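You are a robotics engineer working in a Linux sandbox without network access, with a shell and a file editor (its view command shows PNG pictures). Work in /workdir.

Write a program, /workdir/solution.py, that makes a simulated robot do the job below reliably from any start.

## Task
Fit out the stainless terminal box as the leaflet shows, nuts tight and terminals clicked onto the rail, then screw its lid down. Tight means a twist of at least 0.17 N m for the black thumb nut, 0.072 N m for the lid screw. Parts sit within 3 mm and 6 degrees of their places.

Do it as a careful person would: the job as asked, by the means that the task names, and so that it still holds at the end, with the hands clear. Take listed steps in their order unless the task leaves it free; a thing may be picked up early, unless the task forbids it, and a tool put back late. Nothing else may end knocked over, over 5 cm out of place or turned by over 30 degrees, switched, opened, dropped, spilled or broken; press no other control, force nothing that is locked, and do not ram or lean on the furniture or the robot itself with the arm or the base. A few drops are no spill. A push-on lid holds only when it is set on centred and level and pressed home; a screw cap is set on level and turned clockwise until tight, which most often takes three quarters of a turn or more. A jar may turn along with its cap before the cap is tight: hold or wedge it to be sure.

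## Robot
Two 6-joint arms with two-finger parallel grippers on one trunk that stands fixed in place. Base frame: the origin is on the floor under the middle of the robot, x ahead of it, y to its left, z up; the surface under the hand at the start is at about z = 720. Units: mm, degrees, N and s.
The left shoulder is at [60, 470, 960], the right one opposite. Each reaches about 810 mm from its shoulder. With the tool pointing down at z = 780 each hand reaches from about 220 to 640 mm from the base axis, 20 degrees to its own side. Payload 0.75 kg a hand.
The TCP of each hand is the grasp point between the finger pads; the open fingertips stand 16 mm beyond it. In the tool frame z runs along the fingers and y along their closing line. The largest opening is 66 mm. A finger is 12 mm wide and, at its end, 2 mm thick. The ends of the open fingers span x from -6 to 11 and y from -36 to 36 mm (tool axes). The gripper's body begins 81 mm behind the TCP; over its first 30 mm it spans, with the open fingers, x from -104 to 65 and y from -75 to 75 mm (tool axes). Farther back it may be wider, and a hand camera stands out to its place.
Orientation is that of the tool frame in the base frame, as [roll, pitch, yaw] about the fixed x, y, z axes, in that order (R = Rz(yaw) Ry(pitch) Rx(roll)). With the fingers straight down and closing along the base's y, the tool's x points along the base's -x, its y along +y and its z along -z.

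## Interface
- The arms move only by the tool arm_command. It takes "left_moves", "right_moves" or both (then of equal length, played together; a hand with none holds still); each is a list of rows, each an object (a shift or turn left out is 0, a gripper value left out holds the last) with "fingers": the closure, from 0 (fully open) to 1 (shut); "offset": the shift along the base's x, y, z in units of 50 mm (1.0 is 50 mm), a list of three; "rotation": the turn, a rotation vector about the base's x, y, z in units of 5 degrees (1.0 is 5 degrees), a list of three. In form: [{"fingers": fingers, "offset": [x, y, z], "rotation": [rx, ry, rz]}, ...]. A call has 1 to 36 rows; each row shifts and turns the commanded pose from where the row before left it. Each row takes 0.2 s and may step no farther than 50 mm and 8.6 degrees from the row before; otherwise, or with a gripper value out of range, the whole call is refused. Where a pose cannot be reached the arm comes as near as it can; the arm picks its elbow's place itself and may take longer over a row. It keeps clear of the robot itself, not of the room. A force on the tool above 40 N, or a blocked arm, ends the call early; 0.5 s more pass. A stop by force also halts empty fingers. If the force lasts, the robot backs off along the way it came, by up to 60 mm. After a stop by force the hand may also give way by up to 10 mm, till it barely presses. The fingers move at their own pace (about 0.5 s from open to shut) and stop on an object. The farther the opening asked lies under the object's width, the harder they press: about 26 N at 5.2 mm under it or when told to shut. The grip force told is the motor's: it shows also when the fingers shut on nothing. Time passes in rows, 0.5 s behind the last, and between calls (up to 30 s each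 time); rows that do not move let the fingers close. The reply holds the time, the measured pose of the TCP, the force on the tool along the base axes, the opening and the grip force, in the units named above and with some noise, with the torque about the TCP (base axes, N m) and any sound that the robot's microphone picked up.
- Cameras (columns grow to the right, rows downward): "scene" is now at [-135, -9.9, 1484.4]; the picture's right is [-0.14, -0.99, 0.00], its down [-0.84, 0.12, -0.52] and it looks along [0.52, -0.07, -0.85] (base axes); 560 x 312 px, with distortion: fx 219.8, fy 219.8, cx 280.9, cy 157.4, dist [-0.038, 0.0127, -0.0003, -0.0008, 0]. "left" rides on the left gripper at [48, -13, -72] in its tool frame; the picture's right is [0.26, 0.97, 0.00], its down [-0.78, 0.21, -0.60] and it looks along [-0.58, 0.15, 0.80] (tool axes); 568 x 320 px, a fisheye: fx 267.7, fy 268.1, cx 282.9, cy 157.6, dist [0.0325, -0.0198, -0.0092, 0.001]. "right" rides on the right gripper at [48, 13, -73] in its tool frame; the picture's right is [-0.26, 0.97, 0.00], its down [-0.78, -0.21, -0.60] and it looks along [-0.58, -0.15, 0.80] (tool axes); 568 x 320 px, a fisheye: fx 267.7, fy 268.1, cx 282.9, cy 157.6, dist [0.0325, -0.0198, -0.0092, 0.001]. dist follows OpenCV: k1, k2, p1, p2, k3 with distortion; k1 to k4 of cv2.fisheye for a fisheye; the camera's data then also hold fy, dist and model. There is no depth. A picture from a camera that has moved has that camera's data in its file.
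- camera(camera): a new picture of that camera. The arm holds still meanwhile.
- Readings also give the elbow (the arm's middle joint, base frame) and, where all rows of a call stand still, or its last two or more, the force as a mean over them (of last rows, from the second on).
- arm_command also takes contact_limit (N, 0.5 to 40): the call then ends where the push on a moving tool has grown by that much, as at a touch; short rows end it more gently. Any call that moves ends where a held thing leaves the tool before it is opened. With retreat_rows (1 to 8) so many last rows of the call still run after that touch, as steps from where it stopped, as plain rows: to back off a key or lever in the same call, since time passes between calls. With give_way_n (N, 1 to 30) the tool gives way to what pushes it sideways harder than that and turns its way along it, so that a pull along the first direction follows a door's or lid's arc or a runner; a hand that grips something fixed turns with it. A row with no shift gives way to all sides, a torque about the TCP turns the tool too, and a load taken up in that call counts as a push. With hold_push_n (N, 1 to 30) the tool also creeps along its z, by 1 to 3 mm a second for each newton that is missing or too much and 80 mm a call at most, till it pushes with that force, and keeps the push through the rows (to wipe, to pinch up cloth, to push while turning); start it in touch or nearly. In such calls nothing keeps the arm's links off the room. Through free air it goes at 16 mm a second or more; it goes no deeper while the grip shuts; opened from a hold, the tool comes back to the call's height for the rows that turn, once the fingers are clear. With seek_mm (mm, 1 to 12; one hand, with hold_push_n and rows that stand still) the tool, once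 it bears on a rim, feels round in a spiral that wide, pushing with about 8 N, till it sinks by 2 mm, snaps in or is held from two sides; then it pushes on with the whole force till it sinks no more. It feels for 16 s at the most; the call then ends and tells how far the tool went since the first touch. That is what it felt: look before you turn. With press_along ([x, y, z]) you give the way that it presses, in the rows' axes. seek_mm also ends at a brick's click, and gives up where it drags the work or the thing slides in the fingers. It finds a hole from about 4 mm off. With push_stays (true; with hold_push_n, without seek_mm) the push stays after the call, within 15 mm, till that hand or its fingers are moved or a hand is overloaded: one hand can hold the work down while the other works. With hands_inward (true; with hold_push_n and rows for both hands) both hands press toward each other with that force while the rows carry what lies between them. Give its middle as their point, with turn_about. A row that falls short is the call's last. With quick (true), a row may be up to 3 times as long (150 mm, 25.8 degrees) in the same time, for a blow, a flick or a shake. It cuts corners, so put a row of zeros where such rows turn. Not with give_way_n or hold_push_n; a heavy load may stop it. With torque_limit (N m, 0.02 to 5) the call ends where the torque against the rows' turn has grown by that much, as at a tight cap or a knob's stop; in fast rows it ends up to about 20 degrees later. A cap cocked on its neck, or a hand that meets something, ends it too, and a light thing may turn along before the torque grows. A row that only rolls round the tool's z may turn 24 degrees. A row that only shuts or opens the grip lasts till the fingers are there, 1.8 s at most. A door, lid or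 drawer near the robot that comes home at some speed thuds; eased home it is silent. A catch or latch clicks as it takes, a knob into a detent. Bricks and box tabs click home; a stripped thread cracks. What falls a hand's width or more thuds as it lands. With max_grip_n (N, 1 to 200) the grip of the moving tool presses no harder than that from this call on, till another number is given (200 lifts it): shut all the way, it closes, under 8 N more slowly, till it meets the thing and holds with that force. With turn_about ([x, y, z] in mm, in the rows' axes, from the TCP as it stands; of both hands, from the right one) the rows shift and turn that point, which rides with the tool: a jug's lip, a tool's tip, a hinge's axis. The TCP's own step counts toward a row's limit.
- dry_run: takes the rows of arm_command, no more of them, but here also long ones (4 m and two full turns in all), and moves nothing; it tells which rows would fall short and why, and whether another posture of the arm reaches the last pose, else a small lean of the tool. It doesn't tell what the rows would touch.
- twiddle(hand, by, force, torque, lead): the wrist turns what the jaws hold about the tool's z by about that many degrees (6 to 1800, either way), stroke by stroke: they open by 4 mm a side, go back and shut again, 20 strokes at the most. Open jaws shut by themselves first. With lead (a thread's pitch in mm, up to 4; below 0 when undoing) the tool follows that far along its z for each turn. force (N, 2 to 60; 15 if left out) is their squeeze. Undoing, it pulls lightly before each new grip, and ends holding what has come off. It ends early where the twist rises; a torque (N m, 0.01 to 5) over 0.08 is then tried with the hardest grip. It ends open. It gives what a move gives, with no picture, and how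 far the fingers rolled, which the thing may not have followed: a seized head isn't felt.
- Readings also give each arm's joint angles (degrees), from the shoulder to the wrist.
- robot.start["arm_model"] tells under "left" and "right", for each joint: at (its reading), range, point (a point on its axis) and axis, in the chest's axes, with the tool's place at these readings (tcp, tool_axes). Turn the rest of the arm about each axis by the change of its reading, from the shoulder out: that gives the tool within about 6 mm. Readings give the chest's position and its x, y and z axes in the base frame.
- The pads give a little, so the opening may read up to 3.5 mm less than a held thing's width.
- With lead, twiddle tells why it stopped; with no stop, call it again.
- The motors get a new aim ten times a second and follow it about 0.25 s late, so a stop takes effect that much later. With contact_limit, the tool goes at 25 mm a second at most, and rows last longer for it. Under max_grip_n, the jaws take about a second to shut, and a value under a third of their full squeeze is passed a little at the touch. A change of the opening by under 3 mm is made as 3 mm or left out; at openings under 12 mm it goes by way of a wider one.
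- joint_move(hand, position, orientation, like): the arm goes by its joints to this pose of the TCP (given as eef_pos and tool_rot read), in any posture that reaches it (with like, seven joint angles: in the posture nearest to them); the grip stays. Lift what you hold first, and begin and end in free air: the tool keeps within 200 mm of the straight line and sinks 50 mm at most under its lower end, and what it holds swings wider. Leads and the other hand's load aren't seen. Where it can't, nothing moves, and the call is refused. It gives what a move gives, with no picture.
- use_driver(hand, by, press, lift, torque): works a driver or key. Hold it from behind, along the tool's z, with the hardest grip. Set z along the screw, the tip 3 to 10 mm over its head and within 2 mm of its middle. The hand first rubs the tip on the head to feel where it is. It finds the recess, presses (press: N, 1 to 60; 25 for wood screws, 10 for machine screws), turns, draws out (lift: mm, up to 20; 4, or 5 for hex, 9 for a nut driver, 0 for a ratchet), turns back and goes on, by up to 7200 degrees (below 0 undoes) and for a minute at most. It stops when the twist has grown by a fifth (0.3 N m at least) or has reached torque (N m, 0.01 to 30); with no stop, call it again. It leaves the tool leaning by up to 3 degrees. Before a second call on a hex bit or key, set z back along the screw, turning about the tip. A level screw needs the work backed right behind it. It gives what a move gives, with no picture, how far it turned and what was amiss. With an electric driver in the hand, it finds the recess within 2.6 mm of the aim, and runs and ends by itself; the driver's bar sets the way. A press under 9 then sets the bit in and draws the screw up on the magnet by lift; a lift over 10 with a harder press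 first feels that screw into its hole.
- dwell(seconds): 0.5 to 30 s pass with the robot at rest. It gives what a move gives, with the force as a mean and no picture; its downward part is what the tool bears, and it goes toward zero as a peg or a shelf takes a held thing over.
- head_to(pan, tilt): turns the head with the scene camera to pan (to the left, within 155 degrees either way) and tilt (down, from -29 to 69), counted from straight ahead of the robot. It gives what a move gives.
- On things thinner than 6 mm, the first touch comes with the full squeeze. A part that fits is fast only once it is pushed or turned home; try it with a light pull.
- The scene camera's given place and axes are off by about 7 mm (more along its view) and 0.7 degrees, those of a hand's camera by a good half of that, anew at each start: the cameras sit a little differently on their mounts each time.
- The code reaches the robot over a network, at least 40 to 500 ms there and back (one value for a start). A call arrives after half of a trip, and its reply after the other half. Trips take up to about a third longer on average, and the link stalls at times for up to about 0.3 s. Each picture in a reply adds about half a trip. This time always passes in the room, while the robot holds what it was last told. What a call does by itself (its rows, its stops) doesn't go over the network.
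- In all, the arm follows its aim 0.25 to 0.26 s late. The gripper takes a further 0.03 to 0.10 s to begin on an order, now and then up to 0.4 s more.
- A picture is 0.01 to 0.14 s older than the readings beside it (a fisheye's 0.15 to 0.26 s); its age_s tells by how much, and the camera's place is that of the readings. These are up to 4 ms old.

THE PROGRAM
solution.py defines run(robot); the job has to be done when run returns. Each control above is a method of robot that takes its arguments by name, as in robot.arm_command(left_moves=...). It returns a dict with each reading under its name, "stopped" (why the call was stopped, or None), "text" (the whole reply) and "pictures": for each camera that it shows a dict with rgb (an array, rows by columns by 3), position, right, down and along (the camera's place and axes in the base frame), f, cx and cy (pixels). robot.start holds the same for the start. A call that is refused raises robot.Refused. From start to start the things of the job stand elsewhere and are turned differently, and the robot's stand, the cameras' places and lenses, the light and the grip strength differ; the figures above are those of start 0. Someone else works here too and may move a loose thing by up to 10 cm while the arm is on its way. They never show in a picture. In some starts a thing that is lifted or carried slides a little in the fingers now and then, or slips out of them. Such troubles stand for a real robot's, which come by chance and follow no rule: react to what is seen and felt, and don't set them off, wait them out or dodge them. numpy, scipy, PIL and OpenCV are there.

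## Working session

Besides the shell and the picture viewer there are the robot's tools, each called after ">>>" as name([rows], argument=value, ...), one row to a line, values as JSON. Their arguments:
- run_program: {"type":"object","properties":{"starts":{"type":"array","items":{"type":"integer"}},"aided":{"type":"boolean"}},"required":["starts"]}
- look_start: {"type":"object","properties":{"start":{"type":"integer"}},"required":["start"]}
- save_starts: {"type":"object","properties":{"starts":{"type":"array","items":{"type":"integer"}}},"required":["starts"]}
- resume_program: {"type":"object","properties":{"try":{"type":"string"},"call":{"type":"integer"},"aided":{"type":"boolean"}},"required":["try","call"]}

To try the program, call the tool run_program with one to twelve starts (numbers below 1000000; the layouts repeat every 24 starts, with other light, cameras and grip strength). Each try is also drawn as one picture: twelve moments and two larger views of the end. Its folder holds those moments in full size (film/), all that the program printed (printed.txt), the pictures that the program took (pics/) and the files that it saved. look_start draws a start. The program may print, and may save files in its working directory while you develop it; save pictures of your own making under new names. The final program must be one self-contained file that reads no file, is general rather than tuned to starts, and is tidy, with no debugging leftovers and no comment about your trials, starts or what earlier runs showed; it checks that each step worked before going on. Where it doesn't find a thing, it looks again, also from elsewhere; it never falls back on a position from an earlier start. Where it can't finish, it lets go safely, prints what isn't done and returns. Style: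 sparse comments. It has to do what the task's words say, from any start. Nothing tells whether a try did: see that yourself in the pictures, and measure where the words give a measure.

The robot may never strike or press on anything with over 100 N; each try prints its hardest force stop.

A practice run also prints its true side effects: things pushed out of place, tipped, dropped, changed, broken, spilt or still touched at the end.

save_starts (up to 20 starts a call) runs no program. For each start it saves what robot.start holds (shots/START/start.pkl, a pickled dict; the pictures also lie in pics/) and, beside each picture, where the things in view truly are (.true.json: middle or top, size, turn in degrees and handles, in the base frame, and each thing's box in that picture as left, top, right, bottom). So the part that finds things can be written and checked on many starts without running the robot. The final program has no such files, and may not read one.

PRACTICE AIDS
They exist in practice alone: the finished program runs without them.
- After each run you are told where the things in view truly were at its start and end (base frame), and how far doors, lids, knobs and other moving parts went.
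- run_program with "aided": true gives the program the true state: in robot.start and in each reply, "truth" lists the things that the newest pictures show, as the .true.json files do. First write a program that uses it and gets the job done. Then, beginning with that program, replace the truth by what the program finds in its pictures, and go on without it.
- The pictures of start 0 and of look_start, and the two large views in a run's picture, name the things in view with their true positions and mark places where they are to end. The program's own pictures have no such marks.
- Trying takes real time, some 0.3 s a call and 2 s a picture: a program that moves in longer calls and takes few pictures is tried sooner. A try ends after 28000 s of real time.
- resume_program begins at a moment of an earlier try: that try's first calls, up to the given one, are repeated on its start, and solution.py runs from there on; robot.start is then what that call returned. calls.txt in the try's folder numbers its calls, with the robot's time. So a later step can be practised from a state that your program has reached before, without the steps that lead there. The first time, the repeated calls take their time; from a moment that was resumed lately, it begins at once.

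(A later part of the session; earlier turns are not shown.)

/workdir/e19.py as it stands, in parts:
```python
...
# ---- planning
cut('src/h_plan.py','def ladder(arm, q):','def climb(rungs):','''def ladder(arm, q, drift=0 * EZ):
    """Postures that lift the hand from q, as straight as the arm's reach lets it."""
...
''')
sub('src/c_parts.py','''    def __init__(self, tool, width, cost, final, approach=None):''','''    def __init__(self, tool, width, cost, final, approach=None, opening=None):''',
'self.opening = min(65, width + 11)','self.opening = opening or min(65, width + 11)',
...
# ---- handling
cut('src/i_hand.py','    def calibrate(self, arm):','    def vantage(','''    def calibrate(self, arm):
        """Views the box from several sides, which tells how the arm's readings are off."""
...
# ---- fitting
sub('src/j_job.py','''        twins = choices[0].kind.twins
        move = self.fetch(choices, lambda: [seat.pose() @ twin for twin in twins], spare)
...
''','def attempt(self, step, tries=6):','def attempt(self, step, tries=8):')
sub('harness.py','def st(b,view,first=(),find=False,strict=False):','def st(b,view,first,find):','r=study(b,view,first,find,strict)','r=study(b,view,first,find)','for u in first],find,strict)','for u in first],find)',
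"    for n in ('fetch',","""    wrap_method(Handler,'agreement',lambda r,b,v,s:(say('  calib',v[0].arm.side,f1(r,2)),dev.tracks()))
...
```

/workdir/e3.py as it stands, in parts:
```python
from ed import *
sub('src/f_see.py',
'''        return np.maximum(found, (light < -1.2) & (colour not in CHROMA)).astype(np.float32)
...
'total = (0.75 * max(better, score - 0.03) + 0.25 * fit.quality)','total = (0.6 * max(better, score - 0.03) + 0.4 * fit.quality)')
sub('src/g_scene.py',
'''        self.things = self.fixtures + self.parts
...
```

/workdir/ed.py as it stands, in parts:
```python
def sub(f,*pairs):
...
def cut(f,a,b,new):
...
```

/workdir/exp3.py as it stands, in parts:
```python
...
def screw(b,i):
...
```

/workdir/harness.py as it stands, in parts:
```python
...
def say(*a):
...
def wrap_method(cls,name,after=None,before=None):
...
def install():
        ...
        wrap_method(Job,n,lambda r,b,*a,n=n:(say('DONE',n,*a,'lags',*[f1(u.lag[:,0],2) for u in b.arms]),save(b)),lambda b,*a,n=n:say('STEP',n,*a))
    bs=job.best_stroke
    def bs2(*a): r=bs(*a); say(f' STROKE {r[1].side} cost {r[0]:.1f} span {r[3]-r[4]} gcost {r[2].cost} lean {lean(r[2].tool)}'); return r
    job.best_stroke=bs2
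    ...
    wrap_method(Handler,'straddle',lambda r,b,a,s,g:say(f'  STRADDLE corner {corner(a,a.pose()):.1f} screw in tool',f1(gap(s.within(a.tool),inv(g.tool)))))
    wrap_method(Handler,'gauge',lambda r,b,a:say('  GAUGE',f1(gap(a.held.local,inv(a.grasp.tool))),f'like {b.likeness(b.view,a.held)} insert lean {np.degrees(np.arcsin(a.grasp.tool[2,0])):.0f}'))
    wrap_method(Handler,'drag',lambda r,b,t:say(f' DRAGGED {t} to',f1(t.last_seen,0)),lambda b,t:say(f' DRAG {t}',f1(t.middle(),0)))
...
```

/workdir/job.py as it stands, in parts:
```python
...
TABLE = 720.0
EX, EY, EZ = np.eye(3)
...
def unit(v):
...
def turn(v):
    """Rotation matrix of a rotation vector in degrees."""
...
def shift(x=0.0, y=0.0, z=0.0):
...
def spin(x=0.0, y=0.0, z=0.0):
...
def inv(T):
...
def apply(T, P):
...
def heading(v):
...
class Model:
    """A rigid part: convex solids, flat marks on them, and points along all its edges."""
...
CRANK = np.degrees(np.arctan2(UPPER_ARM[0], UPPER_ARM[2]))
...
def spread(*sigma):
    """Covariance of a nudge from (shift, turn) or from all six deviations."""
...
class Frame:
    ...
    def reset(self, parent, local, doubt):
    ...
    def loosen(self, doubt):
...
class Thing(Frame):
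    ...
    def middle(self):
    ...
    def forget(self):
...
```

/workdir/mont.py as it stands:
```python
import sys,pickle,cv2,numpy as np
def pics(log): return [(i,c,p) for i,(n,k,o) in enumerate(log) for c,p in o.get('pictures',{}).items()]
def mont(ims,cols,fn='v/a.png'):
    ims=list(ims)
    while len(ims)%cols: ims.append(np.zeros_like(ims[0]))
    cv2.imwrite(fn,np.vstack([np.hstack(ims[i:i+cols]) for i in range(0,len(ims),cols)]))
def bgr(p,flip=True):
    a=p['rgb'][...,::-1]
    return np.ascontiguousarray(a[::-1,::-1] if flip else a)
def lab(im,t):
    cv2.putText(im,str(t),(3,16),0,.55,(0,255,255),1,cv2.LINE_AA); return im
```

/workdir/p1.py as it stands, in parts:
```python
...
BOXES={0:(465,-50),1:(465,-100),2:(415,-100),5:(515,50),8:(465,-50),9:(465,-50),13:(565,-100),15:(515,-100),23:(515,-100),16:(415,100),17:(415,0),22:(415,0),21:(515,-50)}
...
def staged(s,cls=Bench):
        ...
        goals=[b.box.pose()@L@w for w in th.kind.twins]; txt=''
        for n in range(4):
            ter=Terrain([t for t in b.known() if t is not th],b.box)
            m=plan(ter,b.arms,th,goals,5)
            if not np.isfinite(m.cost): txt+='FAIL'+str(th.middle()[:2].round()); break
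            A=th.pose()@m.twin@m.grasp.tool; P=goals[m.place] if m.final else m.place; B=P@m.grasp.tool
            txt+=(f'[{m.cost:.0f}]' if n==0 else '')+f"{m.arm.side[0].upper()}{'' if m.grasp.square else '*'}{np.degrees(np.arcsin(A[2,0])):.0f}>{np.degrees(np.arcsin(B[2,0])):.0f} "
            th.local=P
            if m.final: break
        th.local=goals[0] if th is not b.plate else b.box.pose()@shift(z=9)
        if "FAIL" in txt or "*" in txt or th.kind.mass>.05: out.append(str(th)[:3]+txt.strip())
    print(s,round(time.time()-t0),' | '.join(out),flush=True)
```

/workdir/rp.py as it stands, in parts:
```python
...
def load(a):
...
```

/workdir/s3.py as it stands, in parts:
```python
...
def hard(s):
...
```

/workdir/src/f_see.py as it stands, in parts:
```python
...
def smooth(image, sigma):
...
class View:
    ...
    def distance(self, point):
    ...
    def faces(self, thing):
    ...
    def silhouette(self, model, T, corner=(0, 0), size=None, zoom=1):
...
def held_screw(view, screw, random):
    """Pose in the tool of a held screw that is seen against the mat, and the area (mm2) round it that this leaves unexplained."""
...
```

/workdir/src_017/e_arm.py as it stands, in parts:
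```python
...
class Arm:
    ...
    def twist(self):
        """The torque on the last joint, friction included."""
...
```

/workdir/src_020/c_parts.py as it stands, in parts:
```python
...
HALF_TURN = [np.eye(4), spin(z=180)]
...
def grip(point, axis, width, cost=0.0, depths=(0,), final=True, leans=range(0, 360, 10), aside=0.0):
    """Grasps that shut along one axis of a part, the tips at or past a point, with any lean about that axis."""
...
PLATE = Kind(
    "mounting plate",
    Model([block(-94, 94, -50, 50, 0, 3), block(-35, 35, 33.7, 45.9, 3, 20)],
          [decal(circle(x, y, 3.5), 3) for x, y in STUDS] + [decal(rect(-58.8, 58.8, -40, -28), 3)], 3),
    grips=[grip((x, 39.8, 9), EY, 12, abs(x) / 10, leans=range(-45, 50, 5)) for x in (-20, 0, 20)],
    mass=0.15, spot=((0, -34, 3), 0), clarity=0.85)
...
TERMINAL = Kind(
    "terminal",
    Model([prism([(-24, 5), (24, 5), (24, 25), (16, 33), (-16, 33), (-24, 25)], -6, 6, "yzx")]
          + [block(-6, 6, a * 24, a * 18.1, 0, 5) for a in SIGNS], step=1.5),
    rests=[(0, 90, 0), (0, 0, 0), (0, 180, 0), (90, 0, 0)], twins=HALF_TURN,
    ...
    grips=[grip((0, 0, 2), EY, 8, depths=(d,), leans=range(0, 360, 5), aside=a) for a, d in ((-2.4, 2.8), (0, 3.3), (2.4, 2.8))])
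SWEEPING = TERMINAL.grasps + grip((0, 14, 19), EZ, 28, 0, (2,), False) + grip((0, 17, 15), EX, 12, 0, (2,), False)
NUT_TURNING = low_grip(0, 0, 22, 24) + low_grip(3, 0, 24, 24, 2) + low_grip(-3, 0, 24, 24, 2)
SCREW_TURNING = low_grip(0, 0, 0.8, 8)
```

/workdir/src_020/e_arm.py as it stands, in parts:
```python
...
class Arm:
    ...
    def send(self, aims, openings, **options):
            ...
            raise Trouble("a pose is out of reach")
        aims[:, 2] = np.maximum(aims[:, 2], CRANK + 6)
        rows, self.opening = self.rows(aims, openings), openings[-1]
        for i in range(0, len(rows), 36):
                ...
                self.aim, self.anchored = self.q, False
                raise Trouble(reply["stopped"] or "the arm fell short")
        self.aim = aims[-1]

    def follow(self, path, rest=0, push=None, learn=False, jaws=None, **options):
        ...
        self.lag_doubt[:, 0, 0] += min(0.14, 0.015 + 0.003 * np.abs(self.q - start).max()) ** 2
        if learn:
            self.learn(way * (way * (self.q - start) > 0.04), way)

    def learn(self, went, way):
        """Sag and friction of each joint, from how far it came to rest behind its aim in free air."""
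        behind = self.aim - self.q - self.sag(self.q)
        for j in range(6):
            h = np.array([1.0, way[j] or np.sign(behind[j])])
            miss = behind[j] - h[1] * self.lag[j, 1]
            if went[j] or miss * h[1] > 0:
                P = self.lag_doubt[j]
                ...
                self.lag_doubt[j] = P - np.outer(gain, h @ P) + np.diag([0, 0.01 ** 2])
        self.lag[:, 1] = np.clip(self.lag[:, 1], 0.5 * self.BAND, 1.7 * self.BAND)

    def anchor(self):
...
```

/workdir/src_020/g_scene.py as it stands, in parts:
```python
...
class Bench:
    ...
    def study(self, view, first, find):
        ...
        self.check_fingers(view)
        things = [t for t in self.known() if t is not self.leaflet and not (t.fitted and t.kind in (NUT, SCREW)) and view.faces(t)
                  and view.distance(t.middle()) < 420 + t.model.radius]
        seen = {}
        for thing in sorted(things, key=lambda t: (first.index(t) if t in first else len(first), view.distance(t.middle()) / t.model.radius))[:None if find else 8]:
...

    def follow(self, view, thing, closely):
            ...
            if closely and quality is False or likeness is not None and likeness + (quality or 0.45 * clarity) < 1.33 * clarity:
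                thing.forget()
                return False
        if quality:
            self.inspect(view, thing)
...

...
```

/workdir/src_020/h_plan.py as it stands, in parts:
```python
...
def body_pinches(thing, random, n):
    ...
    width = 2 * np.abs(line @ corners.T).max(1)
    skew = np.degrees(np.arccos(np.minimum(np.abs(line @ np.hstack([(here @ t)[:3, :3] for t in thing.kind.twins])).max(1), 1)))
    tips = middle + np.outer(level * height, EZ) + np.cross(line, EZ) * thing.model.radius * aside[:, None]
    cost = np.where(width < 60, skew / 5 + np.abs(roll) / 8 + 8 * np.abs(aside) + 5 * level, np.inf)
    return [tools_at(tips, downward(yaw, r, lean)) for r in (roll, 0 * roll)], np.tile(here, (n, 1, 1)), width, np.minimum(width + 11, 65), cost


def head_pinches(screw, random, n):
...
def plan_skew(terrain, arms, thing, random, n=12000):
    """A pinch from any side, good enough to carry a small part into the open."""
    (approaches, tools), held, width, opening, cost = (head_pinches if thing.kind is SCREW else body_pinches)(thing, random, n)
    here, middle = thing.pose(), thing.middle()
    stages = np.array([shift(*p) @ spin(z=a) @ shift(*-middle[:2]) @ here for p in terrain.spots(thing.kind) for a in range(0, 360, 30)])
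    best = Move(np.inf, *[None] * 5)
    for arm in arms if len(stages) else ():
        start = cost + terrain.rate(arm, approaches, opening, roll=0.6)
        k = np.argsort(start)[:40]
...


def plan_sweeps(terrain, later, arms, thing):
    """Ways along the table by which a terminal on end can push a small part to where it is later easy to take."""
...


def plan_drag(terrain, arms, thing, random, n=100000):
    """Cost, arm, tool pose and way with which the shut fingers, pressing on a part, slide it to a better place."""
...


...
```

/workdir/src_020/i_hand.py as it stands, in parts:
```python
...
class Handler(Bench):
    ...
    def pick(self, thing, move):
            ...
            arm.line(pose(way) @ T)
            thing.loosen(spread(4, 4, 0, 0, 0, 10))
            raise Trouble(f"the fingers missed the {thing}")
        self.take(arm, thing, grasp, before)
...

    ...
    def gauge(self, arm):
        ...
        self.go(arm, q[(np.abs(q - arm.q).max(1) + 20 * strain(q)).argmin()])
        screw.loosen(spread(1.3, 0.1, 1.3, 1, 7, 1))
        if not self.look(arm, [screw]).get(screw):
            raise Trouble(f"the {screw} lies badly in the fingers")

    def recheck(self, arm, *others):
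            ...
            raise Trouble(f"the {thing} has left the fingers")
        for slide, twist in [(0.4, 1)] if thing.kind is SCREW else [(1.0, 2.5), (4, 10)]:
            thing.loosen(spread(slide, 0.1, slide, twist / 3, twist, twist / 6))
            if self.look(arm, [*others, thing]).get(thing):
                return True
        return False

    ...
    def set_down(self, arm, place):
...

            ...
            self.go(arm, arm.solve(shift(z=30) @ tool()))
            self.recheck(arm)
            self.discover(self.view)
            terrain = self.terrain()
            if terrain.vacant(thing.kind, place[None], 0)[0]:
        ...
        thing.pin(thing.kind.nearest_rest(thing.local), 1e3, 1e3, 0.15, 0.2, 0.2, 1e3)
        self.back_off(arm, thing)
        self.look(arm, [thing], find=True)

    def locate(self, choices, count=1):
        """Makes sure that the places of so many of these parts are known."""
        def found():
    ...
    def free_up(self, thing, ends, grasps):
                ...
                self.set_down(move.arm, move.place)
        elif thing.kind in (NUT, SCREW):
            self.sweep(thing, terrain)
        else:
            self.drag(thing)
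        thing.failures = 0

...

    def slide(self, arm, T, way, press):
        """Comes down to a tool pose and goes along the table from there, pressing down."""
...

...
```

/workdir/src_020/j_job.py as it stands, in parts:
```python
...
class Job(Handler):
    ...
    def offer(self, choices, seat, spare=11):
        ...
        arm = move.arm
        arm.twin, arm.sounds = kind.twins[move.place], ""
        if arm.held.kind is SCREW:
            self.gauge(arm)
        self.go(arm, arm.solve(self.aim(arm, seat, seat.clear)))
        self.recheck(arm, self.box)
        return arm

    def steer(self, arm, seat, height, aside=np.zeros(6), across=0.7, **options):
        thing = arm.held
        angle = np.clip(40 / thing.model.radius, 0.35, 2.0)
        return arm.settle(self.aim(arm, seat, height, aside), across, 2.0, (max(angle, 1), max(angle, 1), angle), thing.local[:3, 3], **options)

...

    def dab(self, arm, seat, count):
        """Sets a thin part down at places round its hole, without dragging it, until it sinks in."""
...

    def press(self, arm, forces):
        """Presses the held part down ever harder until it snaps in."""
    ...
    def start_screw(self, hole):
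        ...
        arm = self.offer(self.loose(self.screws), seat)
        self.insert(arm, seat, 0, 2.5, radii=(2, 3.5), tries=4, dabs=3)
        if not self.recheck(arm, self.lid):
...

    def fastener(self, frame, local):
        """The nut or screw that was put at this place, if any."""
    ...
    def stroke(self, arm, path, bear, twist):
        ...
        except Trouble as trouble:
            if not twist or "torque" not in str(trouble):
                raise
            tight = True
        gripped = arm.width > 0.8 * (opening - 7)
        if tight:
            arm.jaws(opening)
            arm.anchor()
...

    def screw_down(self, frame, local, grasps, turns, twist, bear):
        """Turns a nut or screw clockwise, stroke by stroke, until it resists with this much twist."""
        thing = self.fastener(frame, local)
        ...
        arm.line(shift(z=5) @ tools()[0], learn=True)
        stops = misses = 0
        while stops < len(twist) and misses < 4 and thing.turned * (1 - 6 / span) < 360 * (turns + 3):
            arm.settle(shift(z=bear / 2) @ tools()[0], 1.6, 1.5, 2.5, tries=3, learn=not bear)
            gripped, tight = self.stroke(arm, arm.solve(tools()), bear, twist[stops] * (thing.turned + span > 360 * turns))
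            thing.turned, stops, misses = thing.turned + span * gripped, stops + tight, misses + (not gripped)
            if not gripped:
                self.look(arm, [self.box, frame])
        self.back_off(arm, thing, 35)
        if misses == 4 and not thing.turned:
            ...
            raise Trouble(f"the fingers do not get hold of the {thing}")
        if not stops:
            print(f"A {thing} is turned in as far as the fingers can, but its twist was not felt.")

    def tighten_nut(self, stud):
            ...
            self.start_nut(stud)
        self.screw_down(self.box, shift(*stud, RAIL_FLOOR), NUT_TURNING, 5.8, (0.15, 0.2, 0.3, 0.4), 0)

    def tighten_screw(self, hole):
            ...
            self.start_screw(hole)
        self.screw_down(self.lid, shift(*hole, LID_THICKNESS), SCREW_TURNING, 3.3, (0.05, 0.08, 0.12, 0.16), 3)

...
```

```bash
cd /workdir && python - <<'EOF'
from ed import *
sub('src/e_arm.py',
'        aims[:, 2] = np.maximum(aims[:, 2], CRANK + 6)\n','        aims = np.clip(aims, (-174, -103, CRANK + 6, -174, -104, -174), (174, 69.9, 177, 174, 125, 174))\n',
'''                raise Trouble(reply["stopped"] or "the arm fell short")
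''','''                raise Trouble(reply["stopped"] or "the arm fell short")
            self.anchored &= "out of reach" not in reply["text"]
''',
'        if learn:\n','        if learn and self.anchored:\n',
'''        behind = self.aim - self.q - self.sag(self.q)
''','''        behind = self.aim - self.q - self.sag(self.q)
        if (np.abs(behind) > self.lag[:, 1] + 1.8).any():
            self.anchored = False
            return
''',
'        self.lag[:, 1] = np.clip(self.lag[:, 1], 0.5 * self.BAND, 1.7 * self.BAND)\n','        self.lag = np.c_[np.clip(self.lag[:, 0], -1, 1), np.clip(self.lag[:, 1], 0.5 * self.BAND, 1.7 * self.BAND)]\n')
sub('src/g_scene.py',
'''        things = [t for t in self.known() if t is not self.leaflet and not (t.fitted and t.kind in (NUT, SCREW)) and view.faces(t)
                  and view.distance(t.middle()) < 420 + t.model.radius]
''','''        things = [t for t in self.known() if t is not self.leaflet and view.faces(t) and view.distance(t.middle()) < 420 + t.model.radius
                  and not (t.kind is NUT and t.fitted or t.kind is SCREW and t.parent is not self.world)]
''')
sub('src/i_hand.py',
'''            thing.loosen(spread(4, 4, 0, 0, 0, 10))
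''','''            thing.forget()
            self.look(arm, find=True)
''',
'''        screw.loosen(spread(1.3, 0.1, 1.3, 1, 7, 1))
        if not self.look(arm, [screw]).get(screw):
            raise Trouble(f"the {screw} lies badly in the fingers")
''','''        screw.reset(arm.tool, inv(arm.grasp.tool), spread(0.3, 1.5))
        local, unexplained = held_screw(self.snap(arm), screw, self.random)
        if unexplained > 30:
            raise Trouble(f"the {screw} lies badly in the fingers")
        screw.local = local
''',
'''        for slide, twist in [(0.4, 1)] if thing.kind is SCREW else [(1.0, 2.5), (4, 10)]:
''','''        for slide, twist in (1.0, 2.5), (4, 10):
''',
'''            if self.look(arm, [*others, thing]).get(thing):
                return True
''','''            if self.look(arm, [*others, thing]).get(thing, thing.kind is SCREW):
                return True
''',
'''            self.recheck(arm)
            self.discover(self.view)
''','''            sure = self.recheck(arm) and thing.kind is not SCREW
            self.discover(self.view)
''',
'''        self.back_off(arm, thing)
        self.look(arm, [thing], find=True)
''','''        self.back_off(arm, thing)
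        if not sure:
            thing.forget()
        self.look(arm, [thing], find=True)
''')
cut('src/j_job.py','    def dab(','    def press(','''    def dab(self, arm, seat):
        """Sets a thin part down at places round its hole, without dragging it, until it sinks in."""
        inward = 0.5 * unit((arm.shoulder - seat.pose()[:3, 3]) * (1, 1, 0))
        for n in range(6):
            aside = np.r_[inward[:2] + (n > 0) * self.random.normal(0, 0.7, 2), 0, 0, 0, 0]
            if n:
                self.steer(arm, seat, self.height(arm.held, seat) + 3.5, aside, 0.5, tries=2, learn=False)
            if self.lower(arm, seat, seat.entry - 5.5, 4.5, aside, (0,)):
                return True
        return False

    def insert(self, arm, seat, to, slack=2.0, aside=np.zeros(6), radii=(2.5, 4.5)):
        """Gets the held part past the rim of its mate and down to a height."""
        for _ in range(3):
            self.line_up(arm, seat, aside)
            if self.work_down(arm, seat, max(to, seat.entry - 3.5), radii, aside) and self.work_down(arm, seat, to, (1.5, 3), aside, slack):
                return
        arm.held.failures += 1
        raise Trouble(f"the {arm.held} does not go in")

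''')
cut('src/j_job.py','        arm.twin, arm.sounds =','    def steer(','''        arm.twin, arm.sounds = kind.twins[move.place], ""
        self.bring(arm, seat)
        return arm

    def bring(self, arm, seat):
        if arm.held.kind is SCREW:
            self.gauge(arm)
        self.go(arm, arm.solve(self.aim(arm, seat, seat.clear)))
        self.recheck(arm, self.box)

''')
cut('src/j_job.py','        self.insert(arm, seat, 0, 2.5, radii=(2, 3.5)','    def fastener(','''        for n in range(4):
            if n:
                self.bring(arm, seat)
            self.line_up(arm, seat)
            before = self.view
            head = before.silhouette(SCREW_HEAD, arm.held.pose()) > 0.5
            if self.dab(arm, seat) and self.work_down(arm, seat, 0, (1.5,), slack=2.5):
                self.recheck(arm, self.lid)
                if resemblance(before, self.view, head) > 0.76:
                    return self.leave(arm, seat, 15, 0.3)
        raise Trouble(f"the {arm.held} does not go in")

''')
sub('src/c_parts.py','SWEEPING = ','SCREW_HEAD = Model(SCREW.model.solids[:1])\nSWEEPING = ')
open('src/f_see.py','a').write('''

def resemblance(a, b, mask):
    """Correlation of two views within a mask, at the best of small shifts."""
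    a, b = (smooth(view.rgb, 1.0).mean(2) for view in (a, b))
    return max(np.corrcoef(a[mask], np.roll(b, by, (0, 1))[mask])[0, 1] for by in product(range(-3, 4), repeat=2))
''')
sub('src/j_job.py',
'''            if not twist or "torque" not in str(trouble):
                raise
            tight = True
        gripped = arm.width > 0.8 * (opening - 7)
        if tight:
''','''            tight = "torque" in str(trouble)
            if not tight and "left the tool" not in str(trouble):
                raise
        gripped = arm.width > 0.8 * (opening - 7)
        if not arm.anchored:
''',
'''    def screw_down(self, frame, local, grasps, turns, twist, bear):
        """Turns a nut or screw clockwise, stroke by stroke, until it resists with this much twist."""''',
'''    def screw_down(self, frame, local, grasps, turns, twists, bear):
        """Turns a nut or screw clockwise until it resists with these twists in a row; at a zero the fingers give their most."""''',
'''        while stops < len(twist) and misses < 4 and thing.turned * (1 - 6 / span) < 360 * (turns + 3):
''','''        while stops < len(twists) and misses < 4 and thing.turned < 360 * (turns + 2.7):
''',
'''            gripped, tight = self.stroke(arm, arm.solve(tools()), bear, twist[stops] * (thing.turned + span > 360 * turns))
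            thing.turned, stops, misses = thing.turned + span * gripped, stops + tight, misses + (not gripped)
            if not gripped:
                self.look(arm, [self.box, frame])
''','''            twist = twists[stops] * (stops > 0 or thing.turned + span > 360 * turns)
            gripped, tight = self.stroke(arm, arm.solve(tools())[:7 if stops else None], bear, twist)
            if gripped:
                thing.turned += span / 2 if stops or tight else span - 6
                stops, felt, misses = stops + 1 if tight or stops and not twist else 0, felt or tight, 0
            else:
                misses += 1
                self.look(arm, [self.box, frame])
''',
'        stops = misses = 0\n','        stops, misses, felt = 0, 0, False\n',
'        if not stops:\n            print','        if not felt:\n            print',
'5.8, (0.15, 0.2, 0.3, 0.4), 0)','5.8, (0.12, 0.17, 0.17), 0)',
'3.3, (0.05, 0.08, 0.12, 0.16), 3)','3.6, (0.03, 0, 0.03, 0), 3)')
sub('harness.py',"f'like {b.likeness(b.view,a.held)} insert lean","f'insert lean",
"    bs=job.best_stroke\n","""    hs=job.held_screw
    def hs2(v,*a): r=hs(v,*a); say(f'  held_screw {r[1]:.1f}'); cv2.imwrite(f'ov/{R.n:04d}.jpg',np.ascontiguousarray(v.rgb[::-1,::-1,::-1])); return r
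    job.held_screw=hs2
    rs=job.resemblance
    def rs2(*a): r=rs(*a); say(f'  RESEMBLE {r:.2f}'); return r
    job.resemblance=rs2
    wrap_method(Arm,'anchor',lambda r,a:say('   anchor',a.anchored))
    bs=job.best_stroke
""")
EOF
sh build.sh; cat smoke.py; cat p1.py | head -40
```

```text
# runs the whole flow on an ideal arm, without pictures
from p1 import *
import collections
W=[None]; S=pickle.load(open('screws.pkl','rb')); VERB=os.environ.get('V')
def send(a,aims,openings,**k):
    aims=np.array(aims)
    if not np.isfinite(aims).all(): raise Trouble('out of reach')
    a.rows(aims,openings); a.opening=openings[-1]; a.aim=aims[-1]; q=a.aim-a.sag(a.aim); q=a.aim-a.sag(q); d=q-a.q
    a.joints.set(a.q+np.sign(d)*np.maximum(np.abs(d)-a.lag[:,1],0)*(np.abs(d)>0)); a.width=max(a.opening,W[0] or 0) if a.opening==0 else a.opening
    if a.held is not None and a.held.kind is TERMINAL and B.pressing: a.sounds+='snap'
    if 'torque_limit' in k: raise Trouble('torque')
Arm.send=send; Arm.anchor=lambda a:setattr(a,'anchored',True); Arm.learn=lambda *a:None
class Dry(Job):
    pressing=False
    def glance(s,*a): pass
    def discover(s,*a): pass
    view=None
    def look(s,arm,first=(),*a,**k): return collections.defaultdict(lambda:True,{t:True for t in s.things})
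    def pick(s,t,m): W[0]=m.grasp.width; VERB and print('   pick',t,t.middle().round(),m.arm.side,round(m.cost),m.grasp.square,m.final); return Job.pick(s,t,m)
    def screw_down(s,f,l,g,*a): W[0]=g[0].width; Job.screw_down(s,f,l,g,1,*a[1:])
    def press(s,*a): s.pressing=True; Job.press(s,*a); s.pressing=False
    def survey(s): pass
    def drag(s,t):
        Job.drag(s,t); print('  dragged',t); s.locate([t])
    def locate(s,c,n=1):
        for t in c:
            if t.parent is None and t.last_seen is not None: t.reset(s.world,shift(*(t.last_seen-apply(s.was,t.model.middle))[:2])@s.was,spread(0,0)); t.last_seen=None
        if not any(t.parent for t in c): raise Trouble('none '+str(c[0]))
    def sweep(s,t,l):
        was=t.pose(); p=t.middle(); Job.sweep(s,t,l); s.was=was; print('  swept',t,p.round(),t.last_seen); s.locate([t])
    def free_up(s,t,*a): s.was=t.pose(); Job.free_up(s,t,*a)
    def check(s,*a): pass
    def set_down(s,a,p): t=a.held; Job.set_down(s,a,p)
for s in map(int,sys.argv[1:]):
    B=staged(s,Dry); B.robot.Refused=KeyError; t0=time.time(); x,y=BOXES[s]
    real=[T for T in (SCREW.nearest_rest(B.box.pose()@T) for T in S.get(s,[])) if min(u.model.depth(apply(inv(u.pose()),T[None,:3,3]))[0] for u in B.known())>7]
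    for t,T in zip(B.screws,real): t.reset(B.world,T,spread(0,0))
    for t,(dx,dy,a) in zip(B.screws[len(real):4],((120,-240,10),(125,-290,100),(40,-230,200),(40,-300,300),(130,-200,50))): t.reset(B.world,shift(x+dx,y+dy,TABLE)@spin(z=a)@SCREW.rests[0],spread(0,0))
    for a in B.arms: a.joints.set(a.home.copy()); a.aim=a.q+a.sag(a.q)
    B.work(); print(s,time.time()-t0,flush=True)
from dev import *
import sys
BOXES={0:(465,-50),1:(465,-100),2:(415,-100),5:(515,50),8:(465,-50),9:(465,-50),13:(565,-100),15:(515,-100),23:(515,-100),16:(415,100),17:(415,0),22:(415,0),21:(515,-50)}
BOXES.update({k:(465,50) for k in (3,4,6,7,10,12)}); BOXES.update({k:(465,0) for k in (11,14,18,19,20)})
LEAF=pickle.load(open('/workdir/leaf.pkl','rb'))
import os; BIG=os.environ.get('BIG')
def staged(s,cls=Bench):
    b=cls(Fake(s)); x,y=BOXES[s%24]; Z=spread(0,0)
    b.box.reset(b.world,shift(x,y,TABLE)@spin(z=-90),Z); b.leaflet.reset(b.world,shift(x,y,0)@LEAF.get(s%24,shift(240,0,TABLE)),Z)
    b.strip.reset(b.world,shift(x+80,y-265,TABLE)@spin(z=-90),Z); b.stand.reset(b.world,shift(x,y-385,TABLE),Z)
    for t in truth(s):
        n=NAME.get(t['name'],t['name']); c=[u for u in b.parts if str(u)==n and u.parent is None]
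        if c:
            u=c[0]; rest=u.kind.rests[1 if u.kind is TERMINAL and t['tilt']<45 else 0]
            u.reset(b.world,shift(*t['centre'][:2],TABLE)@spin(z=t['yaw'])@rest,Z)
    return b
def seats(b):
    yield b.plate,shift(z=22)@spin(x=7)
    yield b.rail,shift(z=12)
    for n,(x,y) in zip(b.nuts,STUDS): yield n,shift(x,y,13.5)
    for i,t in enumerate(b.terminals): yield t,shift(-52+13*i,0,22)
    for e,x in zip(b.entries,NOTCHES): yield e,shift(x,-76.25,39.5)
    yield b.lid,shift(z=64.5)
if __name__=='__main__':
  for s in map(int,sys.argv[1:]):
    b=staged(s); t0=time.time(); out=[]
    for th,L in seats(b):
        if th.parent is None: continue
        if BIG and th.kind.mass<.05: th.local=b.box.pose()@L; continue
        goals=[b.box.pose()@L@w for w in th.kind.twins]; txt=''
        for n in range(4):
            ter=Terrain([t for t in b.known() if t is not th],b.box)
            m=plan(ter,b.arms,th,goals,5)
            if not np.isfinite(m.cost): txt+='FAIL'+str(th.middle()[:2].round()); break
            A=th.pose()@m.twin@m.grasp.tool; P=goals[m.place] if m.final else m.place; B=P@m.grasp.tool
            txt+=(f'[{m.cost:.0f}]' if n==0 else '')+f"{m.arm.side[0].upper()}{'' if m.grasp.square else '*'}{np.degrees(np.arcsin(A[2,0])):.0f}>{np.degrees(np.arcsin(B[2,0])):.0f} "
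            th.local=P
            if m.final: break
        th.local=goals[0] if th is not b.plate else b.box.pose()@shift(z=9)
        if "FAIL" in txt or "*" in txt or th.kind.mass>.05: out.append(str(th)[:3]+txt.strip())
```

```bash
cd /workdir && sed -i 's/    def glance(s,\*a): pass/    def glance(s,*a): pass\n    def gauge(s,a): pass\n    def snap(s,a): return None/; s/^    view=None/    class view:\n        silhouette=staticmethod(lambda *a:np.ones(1))/; s/^Arm.send=send;/job.resemblance=lambda *a:1; Arm.send=send;/' smoke.py && sed -i 's/    def set_down(s,a,p): t=a.held; Job.set_down(s,a,p)/    def set_down(s,a,p):\n        t=a.held; f=t.forget; t.forget=lambda:None; Job.set_down(s,a,p); del t.forget/' smoke.py && python - <<'EOF'
import pickle,numpy as np
from p1 import *
S=pickle.load(open('screws.pkl','rb'))
for s in range(24):
    x,y=BOXES[s]; B=shift(x,y,TABLE)@spin(z=-90)
    print(s,(x,y),[(int((B@T)[0,3]),int((B@T)[1,3]),int(heading((B@T)[:3,2]))) for T in S.get(s,[])])
EOF
(timeout 400 python smoke.py 6 21 15 > /tmp/s1.txt 2>&1 & timeout 400 python smoke.py 8 2 23 > /tmp/s2.txt 2>&1; wait); uniq -c /tmp/s1.txt /dev/stdout | cut -c1-200; uniq -c /tmp/s2.txt | cut -c1-200; cat s6.py
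```

```text
0 (465, -50) [(502, -351, -38), (360, -553, 69), (592, -372, -137), (233, -460, 122)]
1 (465, -100) [(346, -298, 93), (390, -422, 168), (330, -512, 139), (343, -433, 143), (603, -522, 146)]
2 (415, -100) [(345, -317, -177), (585, -132, 105), (366, -458, 78), (190, -455, 106), (546, -193, -50)]
3 (465, 50) [(375, -343, 16), (311, -109, -10), (488, -103, 27), (534, -215, -83)]
4 (465, 50) [(332, -266, 167), (386, -316, -154), (330, -31, 30), (470, -147, -43), (525, -347, 91)]
5 (515, 50) [(545, -101, -95), (463, -152, 60), (529, -197, -127), (683, -359, 30)]
6 (465, 50) [(620, 64, -155), (607, -211, -20), (298, -352, 19)]
7 (465, 50) [(453, -249, 106), (497, -121, 25), (597, -141, 59), (344, 4, -70)]
8 (465, -50) [(523, -322, 90), (289, -383, -47), (358, -154, -55), (568, 2, -92)]
9 (465, -50) [(604, -283, -73), (250, -361, 153), (217, -413, -18), (639, -408, -37)]
10 (465, 50) [(494, -256, -131), (614, -412, -158), (482, 204, 54), (475, -99, -154)]
11 (465, 0) [(468, -241, -153), (576, -276, -56), (237, -345, 152), (594, 91, 178), (486, -388, 84)]
12 (465, 50) []
13 (565, -100) [(445, -202, 7), (503, -341, 128), (510, -286, -77), (740, -404, 24)]
14 (465, 0) [(602, -124, -17), (505, -300, -25), (427, -456, 58), (642, -279, 93)]
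15 (515, -100) []
16 (415, 100) [(231, -312, -20), (574, -175, -155), (505, -349, -147), (283, 10, -138), (434, -302, 0)]
17 (415, 0) [(465, -429, 15), (422, -367, 179), (244, -400, -68), (531, 82, 143)]
18 (465, 0) [(475, -224, -86), (275, -318, -16), (424, -239, -68), (246, -115, -127)]
19 (465, 0) []
20 (465, 0) []
21 (515, -50) [(523, -255, -96), (495, -320, -122), (537, -209, 80), (645, -85, 8)]
22 (415, 0) [(537, -321, 121), (544, 452, 156), (411, -161, -132)]
23 (515, -100) []
     10 the lid screw is out of reach
      1 Not done: lid screw 4, tightening lid screw 1, tightening lid screw 2, tightening lid screw 3, tightening lid screw 4
      1 6 133.94716024398804
     10 the lid screw is out of reach
      1 Not done: lid screw 4, tightening lid screw 1, tightening lid screw 2, tightening lid screw 3, tightening lid screw 4
      1 21 141.00718212127686
      1 The box is fitted out and closed.
      1 15 120.42829060554504
      2 the lid screw is out of reach
      8 none cable entry
      1 Not done: cable entry 2, the lid, lid screw 1, lid screw 2, lid screw 3, lid screw 4, tightening lid screw 1, tightening lid screw 2, tightening lid screw 3, tightening lid screw 4
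      1 8 86.40138745307922
     10 the lid screw is out of reach
      1 Not done: lid screw 4, tightening lid screw 1, tightening lid screw 2, tightening lid screw 3, tightening lid screw 4
      1 2 126.53271055221558
      1 The box is fitted out and closed.
      1 23 116.7896375656128
from s3 import *
for s in (21,6,8,2):
    for b,t in hard(s):
        ter=Terrain([u for u in b.known() if u is not t],b.box); now=Terrain([u for u in b.known() if u is not t and u is not b.lid],b.box)
        t0=time.time(); sk=plan_skew(ter,b.arms,t,np.random.default_rng(0)).cost
        sw=plan_sweeps(now,ter,b.arms,t)
        ends=np.array([c+rating(now,b.arms,np.array([pose(w*f)@T for f in np.linspace(0,1,5)]),SWEEPING,spare=0).max(0) for c,T,w in sw])
        st=np.array([rating(now,b.arms,T[None],SWEEPING,spare=0).min() for c,T,w in sw])
        print(s,t.middle().round(),'skew',sk,'sweeps',len(sw),[(round(c),round(heading(w)),round(np.linalg.norm(w))) for c,T,w in sw[:12:2]],'start ok',np.isfinite(st).sum(),'min',ends.min(initial=np.inf),time.time()-t0)
```

```bash
cd /workdir && cat s3.py | head -30; grep -h -A3 'SWEEP\|SWEPT\|SLID\|DRAG' runs/01[789]*/log.txt | grep 'SWEEP\|SWEPT\|SLID\|DRAG' | head -30; grep -h 'square False' runs/01[789]*/log.txt | cut -c1-120
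```

```text
from s1 import *
HARD={2:[(587,-139),(193,-461)],3:[(369,-346),(483,-107)],4:[(393,-314)],6:[(626,68)],8:[(354,-149),(568,9)],9:[(203,-410),(627,-407)],10:[(482,-97)],11:[(602,91)],13:[(734,-407)],14:[(596,-122),(643,-286)],17:[(242,-394),(537,78)],21:[(639,-87)]}
def hard(s):
    b=closed(s)
    for t in b.screws:
        if t.parent and min(u.model.depth(apply(inv(u.pose()),t.middle()[None]))[0] for u in b.fixtures)<12: t.forget()
    for p in HARD[s]: yield b,min((t for t in b.screws if t.parent),key=lambda t:np.linalg.norm(t.middle()[:2]-p))
if __name__=='__main__':
  rnd=np.random.default_rng(0); n=60000
  for s in HARD:
    for b,t in hard(s):
        ter=Terrain([u for u in b.known() if u is not t],b.box); head=apply(t.pose(),(0,0,2))*(1,1,0)+TABLE*EZ
        yaw,roll,lean=(rnd.uniform(-1,1,(n,3))*(180,50,58)).T; R=downward(yaw,roll,lean); txt=''
        skew=np.degrees(np.arcsin(np.abs(unit(R[:,:,1]*(1,1,0))@t.pose()[:3,2])))
        op=2*np.maximum(7.5,np.minimum(7*np.tan(np.radians(skew))+2/np.cos(np.radians(skew)),20)+3)
        for mode in ('pinch','shut'):
            o=op if mode=='pinch' else 0*op
            T=tools_at(head+np.outer((o/2+1)*np.abs(R[:,2,1])+.3,EZ),R,TIP-5*np.outer(np.sign(R[:,2,0]),EX))
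            c=np.min([ter.rate(a,T,o,roll=1) for a in b.arms],0); ok=np.isfinite(c); r=np.degrees(np.arcsin(np.abs(R[:,2,1])))
            if ok.any():
                i=np.where(ok,r+skew/4*(mode=='pinch')+np.abs(lean)/6,np.inf).argmin(); txt+=f' | {mode} n{ok.sum()} minroll {r[ok].min():.0f} best r{r[i]:.0f} skew{skew[i]:.0f} lean{lean[i]:.0f} c{c[i]:.0f}'
            else: txt+=f' | {mode} NONE'
        print(s,t.middle()[:2].round(),txt,flush=True)
46 151  DRAG cable entry [614 14 737]
54 175  DRAGGED cable entry to [642 121 737]
37 137  DRAG white terminal [593 -20 726]
45 164  DRAGGED white terminal to [610 -87 726]
265 597  DRAG lid screw [704 219 723]
265 597  DRAG lid screw [704 219 723]
265 597  DRAG lid screw [704 219 723]
33 117  DRAG mounting plate [269 429 730]
42 141  DRAGGED mounting plate to [304 429 730]
44 144  DRAG mounting plate [276 428 729]
51 160  DRAGGED mounting plate to [310 419 729]
53 163  DRAG mounting plate [292 423 730]
60 180  DRAGGED mounting plate to [310 393 730]
273 515  DRAG lid screw [601 -115 723]
273 515  DRAG lid screw [601 -115 723]
273 515  DRAG lid screw [601 -115 723]
273 515  DRAG lid screw [601 -115 723]
273 515  DRAG lid screw [601 -115 723]
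273 515  DRAG lid screw [601 -115 723]
75 174  DRAG lid screw [532 72 723]
75 174  DRAG lid screw [532 72 723]
75 174  DRAG lid screw [532 72 723]
75 174  DRAG lid screw [532 72 723]
75 174  DRAG lid screw [532 72 723]
75 174  DRAG lid screw [532 72 723]
75 174  DRAG lid screw [532 72 723]
75 174  DRAG lid screw [532 72 723]
75 174  DRAG lid screw [532 72 723]
75 174  DRAG lid screw [532 72 723]
75 174  DRAG lid screw [532 72 723]
277 538  PICK grey terminal [411 -424 726] right cost 33.3 lean -30 w 34 final False square False
56 178  PICK cable entry [620 42 739] left cost 11.2 lean 33 w 28 final False square False
34 131  PICK white terminal [707 -392 726] right cost 14.0 lean -29 w 58 final False square False
373 846  PICK thumb nut [531 -51 732] right cost 13.5 lean -7 w 36 final False square False
60 205  PICK blue terminal [591 -82 726] right cost 10.8 lean 36 w 49 final False square False
140 426  PICK white terminal [600 101 726] left cost 14.3 lean 21 w 58 final False square False
344 729  PICK lid screw [482 -114 723] right cost 5.3 lean -13 w 8 final False square False
417 840  PICK lid screw [366 -351 723] right cost 4.4 lean -4 w 8 final False square False
420 852  PICK lid screw [367 -351 723] right cost 5.3 lean 13 w 8 final False square False
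473 1103  PICK lid screw [392 -312 723] right cost 6.6 lean 30 w 8 final False square False
333 817  PICK lid screw [480 -95 723] right cost 5.3 lean -20 w 8 final False square False
470 1022  PICK lid screw [602 89 723] left cost 11.7 lean 11 w 8 final False square False
473 1038  PICK lid screw [611 164 723] left cost 4.4 lean 5 w 8 final False square False
75 232  PICK lid screw [599 -114 723] right cost 11.0 lean -2 w 8 final False square False
286 731  PICK lid screw [649 -278 723] right cost 5.3 lean 2 w 8 final False square False
357 866  PICK lid screw [649 -279 723] right cost 6.7 lean -6 w 8 final False square False
447 1024  PICK lid screw [362 -64 723] left cost 5.7 lean -21 w 8 final False square False
317 767  PICK lid screw [243 -391 723] right cost 6.6 lean 23 w 8 final False square False
450 987  PICK lid screw [537 82 723] left cost 9.1 lean -3 w 8 final False square False
453 1003  PICK lid screw [537 81 723] left cost 10.0 lean -4 w 8 final False square False
439 888  PICK lid screw [357 41 723] right cost 7.3 lean -24 w 8 final False square False
545 1067  PICK lid screw [450 -338 723] right cost 4.8 lean 17 w 8 final False square False
```

```bash
cd /workdir && python - <<'EOF'
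from ed import *
sub('src/c_parts.py',
'''SWEEPING = TERMINAL.grasps + grip((0, 14, 19), EZ, 28, 0, (2,), False) + grip((0, 17, 15), EX, 12, 0, (2,), False)
''','''# grasps, and stances behind the origin for sweeping along x: a terminal on end, the plate slanted like a hoe
BROOMS = {TERMINAL: (TERMINAL.grasps + grip((0, 14, 19), EZ, 28, 0, (2,), False) + grip((0, 17, 15), EX, 12, 0, (2,), False),
                     [shift(x=-11) @ twin @ TERMINAL.rests[3] for twin in HALF_TURN]),
          PLATE: (PLATE.grasps, [shift(-17, y) @ spin(y=-slant) @ shift(x=94) @ twin for y in (0, -16, 16, -32, 32) for slant in (28, 40) for twin in HALF_TURN])}
''')
cut('src/h_plan.py','def plan_sweeps(','def plan_drag(','''def plan_sweeps(terrain, later, arms, thing, broom):
    """Stances and ways in which a held part pushes a small one to where it is later easy to take, and their cost with each grasp."""
    here, middle, (grasps, stances), sweeps = thing.pose(), thing.middle() * (1, 1, 0), BROOMS[broom], []
    for angle, length in product(range(0, 360, 10), (45, 80, 120, 170)):
        way = turn((0, 0, angle)) @ EX * length
        path = np.array([pose(way * f) for f in np.linspace(0, 1, length // 6)])
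        if not terrain.vacant(thing.kind, path @ here, 0).all():
            continue
        ends = [pose(middle + way * (1 - 12 / length)) @ spin(z=a) @ pose(-middle) @ here for a in ((0, 90, 180, 270) if thing.kind is SCREW else (0,))]
        worth = np.mean([min(25, graspable(later, arms, thing.kind, T)) for T in ends])
        behind = pose(middle + TABLE * EZ) @ spin(z=angle) @ shift(x=((apply(here, thing.model.corners) - middle) @ unit(way)).min())
        for stance in stances if worth < 22 else ():
            P = apply(behind @ stance, broom.model.P) + path[:, None, :3, 3]
            if (terrain.above(P, 0) > -1).all() and on_bench(terrain.box, P, -15).all():
                cost = rating(terrain, arms, path[np.linspace(0, -1 + len(path), 5).astype(int)] @ behind @ stance, grasps, spare=0).max(0)
                sweeps.append((behind @ stance, way, cost + worth + length / 50 + abs(stance[1, 3]) / 8))
    return sorted((s for s in sweeps if np.isfinite(s[2]).any()), key=lambda s: s[2].min())[:60]


''')
sub('src/h_plan.py',
'''    skew = np.degrees(np.arccos(np.minimum(np.abs(line @ np.hstack([(here @ t)[:3, :3] for t in thing.kind.twins])).max(1), 1)))
''','''    axes = here[:3, 2:3] if thing.kind is SCREW else np.hstack([(here @ t)[:3, :3] for t in thing.kind.twins])
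    skew = np.degrees(np.arccos(np.minimum(np.abs(line @ axes).max(1), 1)))
''',
'''    cost = np.where(width < 60, skew / 5 + np.abs(roll) / 8 + 8 * np.abs(aside) + 5 * level, np.inf)
''','''    cost = np.where(width < 60, skew / 5 + np.abs(roll) / 8 + 8 * np.abs(aside) + 5 * level, np.inf)
    if thing.kind is SCREW:
        cost = np.where((skew < 14) & (np.abs(aside) < 0.15), cost + 6, np.inf)
''',
'''    (approaches, tools), held, width, opening, cost = (head_pinches if thing.kind is SCREW else body_pinches)(thing, random, n)
''','',
'''    for arm in arms if len(stages) else ():
''','''    pinches = [way(thing, random, n) for way in (body_pinches, head_pinches)[:1 + (thing.kind is SCREW)]]
    for arm, ((approaches, tools), held, width, opening, cost) in product(arms if len(stages) else (), pinches):
''')
cut('src/i_hand.py','    def sweep(','    def slide(','''    def clear_round(self, thing):
        near = [t for t in self.parts if t.parent is self.world and t is not thing and t.kind is not SCREW and np.linalg.norm(t.middle() - thing.middle()) < 200]
        if not any(self.put_aside(t, [thing.pose()], 250) for t in sorted(near, key=lambda t: np.linalg.norm(t.middle() - thing.middle()))):
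            raise Trouble(f"the {thing} is out of reach")

    def sweep(self, thing, later, brooms):
        """Pushes a small part out of a tight place with one of some like parts; False where that cannot be done."""
        brooms, middle = [t for t in brooms if not t.fitted], thing.middle()
        sweeps = plan_sweeps(self.terrain(thing, *brooms[:len(brooms) == 1]), later, self.arms, thing, brooms[0].kind) if brooms else []
        if not sweeps:
            return False
        move = self.fetch([t for t in brooms if t.parent] or brooms, lambda _: np.array([s[2] for s in sweeps]), BROOMS[brooms[0].kind][0])
        arm, (start, way, _) = move.arm, sweeps[move.place]
        self.go(arm, arm.solve(shift(z=35) @ start @ inv(arm.held.local)))
        self.recheck(arm, thing)
        if thing.parent and np.linalg.norm(thing.middle() - middle) < 10:
            T = pose(thing.middle() - middle) @ start @ inv(arm.held.local)
            T[2, 3] += TABLE - 0.5 - apply(T @ arm.held.local, arm.held.model.corners)[:, 2].min()
            self.slide(arm, T, way, 1.0)
            thing.local = pose(way) @ thing.local
            thing.forget()
            self.lift_clear(arm)
            self.recheck(arm)
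        self.set_down(arm, free_stage(self.terrain(), arm, arm.held))
        return True

''')
sub('src/i_hand.py','''        elif thing.kind in (NUT, SCREW):
            self.sweep(thing, terrain)
        else:
            self.drag(thing)
''','''        elif thing.kind not in (NUT, SCREW):
            self.drag(thing)
        elif not self.sweep(thing, terrain, self.terminals):
            self.clear_round(thing)
''')
EOF
sh build.sh; cat > s7.py <<'EOF'
from s3 import *
for s in map(int,sys.argv[1:]):
    for b,t in hard(s):
        ter=Terrain([u for u in b.known() if u is not t],b.box); now=Terrain([u for u in b.known() if u is not t and u is not b.lid],b.box)
        c=staged(s); full=Terrain([u for u in c.known() if u is not c.plate]+[u for u in b.screws if u.parent and u is not t],b.box)
        t0=time.time(); m=plan_skew(ter,b.arms,t,np.random.default_rng(0)); txt=f'{s} {t.middle()[:2].round()} skew {m.cost:.0f} w{m.grasp and m.grasp.width or 0:.0f}'
        if m.cost>10:
          for nm,tr,k in (('term',now,TERMINAL),('plate',now,PLATE),('plate-full',full,PLATE)):
            sw=plan_sweeps(tr,ter,b.arms,t,k); txt+=f' | {nm} {len(sw)} '+str([(round(float(c.min())),round(heading(w)),round(np.linalg.norm(w))) for T,w,c in sw[:1]])
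        print(txt,f'{time.time()-t0:.0f}s',flush=True)
EOF
(timeout 500 python s7.py 6 21 11 14 17 > /tmp/s1.txt 2>&1 & timeout 500 python s7.py 8 2 9 13 3 4 10 > /tmp/s2.txt 2>&1; wait); cat /tmp/s1.txt /tmp/s2.txt
```

```text
6 [626.  68.] skew inf w0 | term 0 [] | plate 9 [(5, 100, 170)] | plate-full 9 [(5, 100, 170)] 19s
21 [639. -87.] skew inf w0 | term 0 [] | plate 0 [] | plate-full 0 [] 13s
11 [602.  91.] skew 11 w8 | term 18 [(7, 110, 120)] | plate 0 [] | plate-full 0 [] 18s
14 [ 596. -122.] skew 6 w8 2s
14 [ 643. -286.] skew 5 w8 2s
17 [ 242. -394.] skew 5 w8 2s
17 [537.  78.] skew 11 w8 | term 32 [(5, 90, 120)] | plate 19 [(6, 90, 120)] | plate-full 19 [(6, 90, 120)] 16s
8 [ 354. -149.] skew 5 w8 3s
8 [568.   9.] skew inf w0 | term 0 [] | plate 0 [] | plate-full 0 [] 15s
2 [ 587. -139.] skew 8 w8 2s
2 [ 193. -461.] skew inf w0 | term 0 [] | plate 0 [] | plate-full 0 [] 25s
9 [ 211. -411.] skew 4 w8 2s
9 [ 635. -404.] skew 1 w8 2s
13 [ 734. -407.] skew 7 w8 1s
3 [ 369. -346.] skew 5 w8 3s
3 [ 483. -107.] skew 5 w8 3s
4 [ 393. -314.] skew 4 w8 3s
10 [482. -97.] skew 6 w8 2s
```

```bash
cd /workdir && cat > s8.py <<'EOF'
from s3 import *
from mont import *
ims=[]
for s,k in ((21,0),(8,1),(2,1),(6,0)):
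    b,t=list(hard(s))[k]; c=staged(s); ter=Terrain([u for u in c.known()]+[u for u in b.screws if u.parent],b.box)
    m=t.middle(); x0,y0=(m[:2]-ter.CORNER-(220,220)).astype(int); x0=max(x0,0)
    H=ter.maps[0][x0:x0+440,y0:y0+440]; im=cv2.applyColorMap(np.where(H>0,60+H*0.75,0).astype(np.uint8),cv2.COLORMAP_JET)[::-1,::-1].copy()
    ims.append(lab(im,f'{s} {m[:2].round()} leaf {b.leaflet.pose()[:2,3].round()} {heading(b.leaflet.pose()[:3,0]):.0f}'))
mont(ims,4)
EOF
python s8.py; ls runs | grep -E 'start(2|8|21|6|26|32|45|30)$'
```

```text
006_start2
009_start2
009_start6
009_start8
012_start6
012_start8
013_start2
016_start8
017_start2
017_start6
017_start8
018_start21
```

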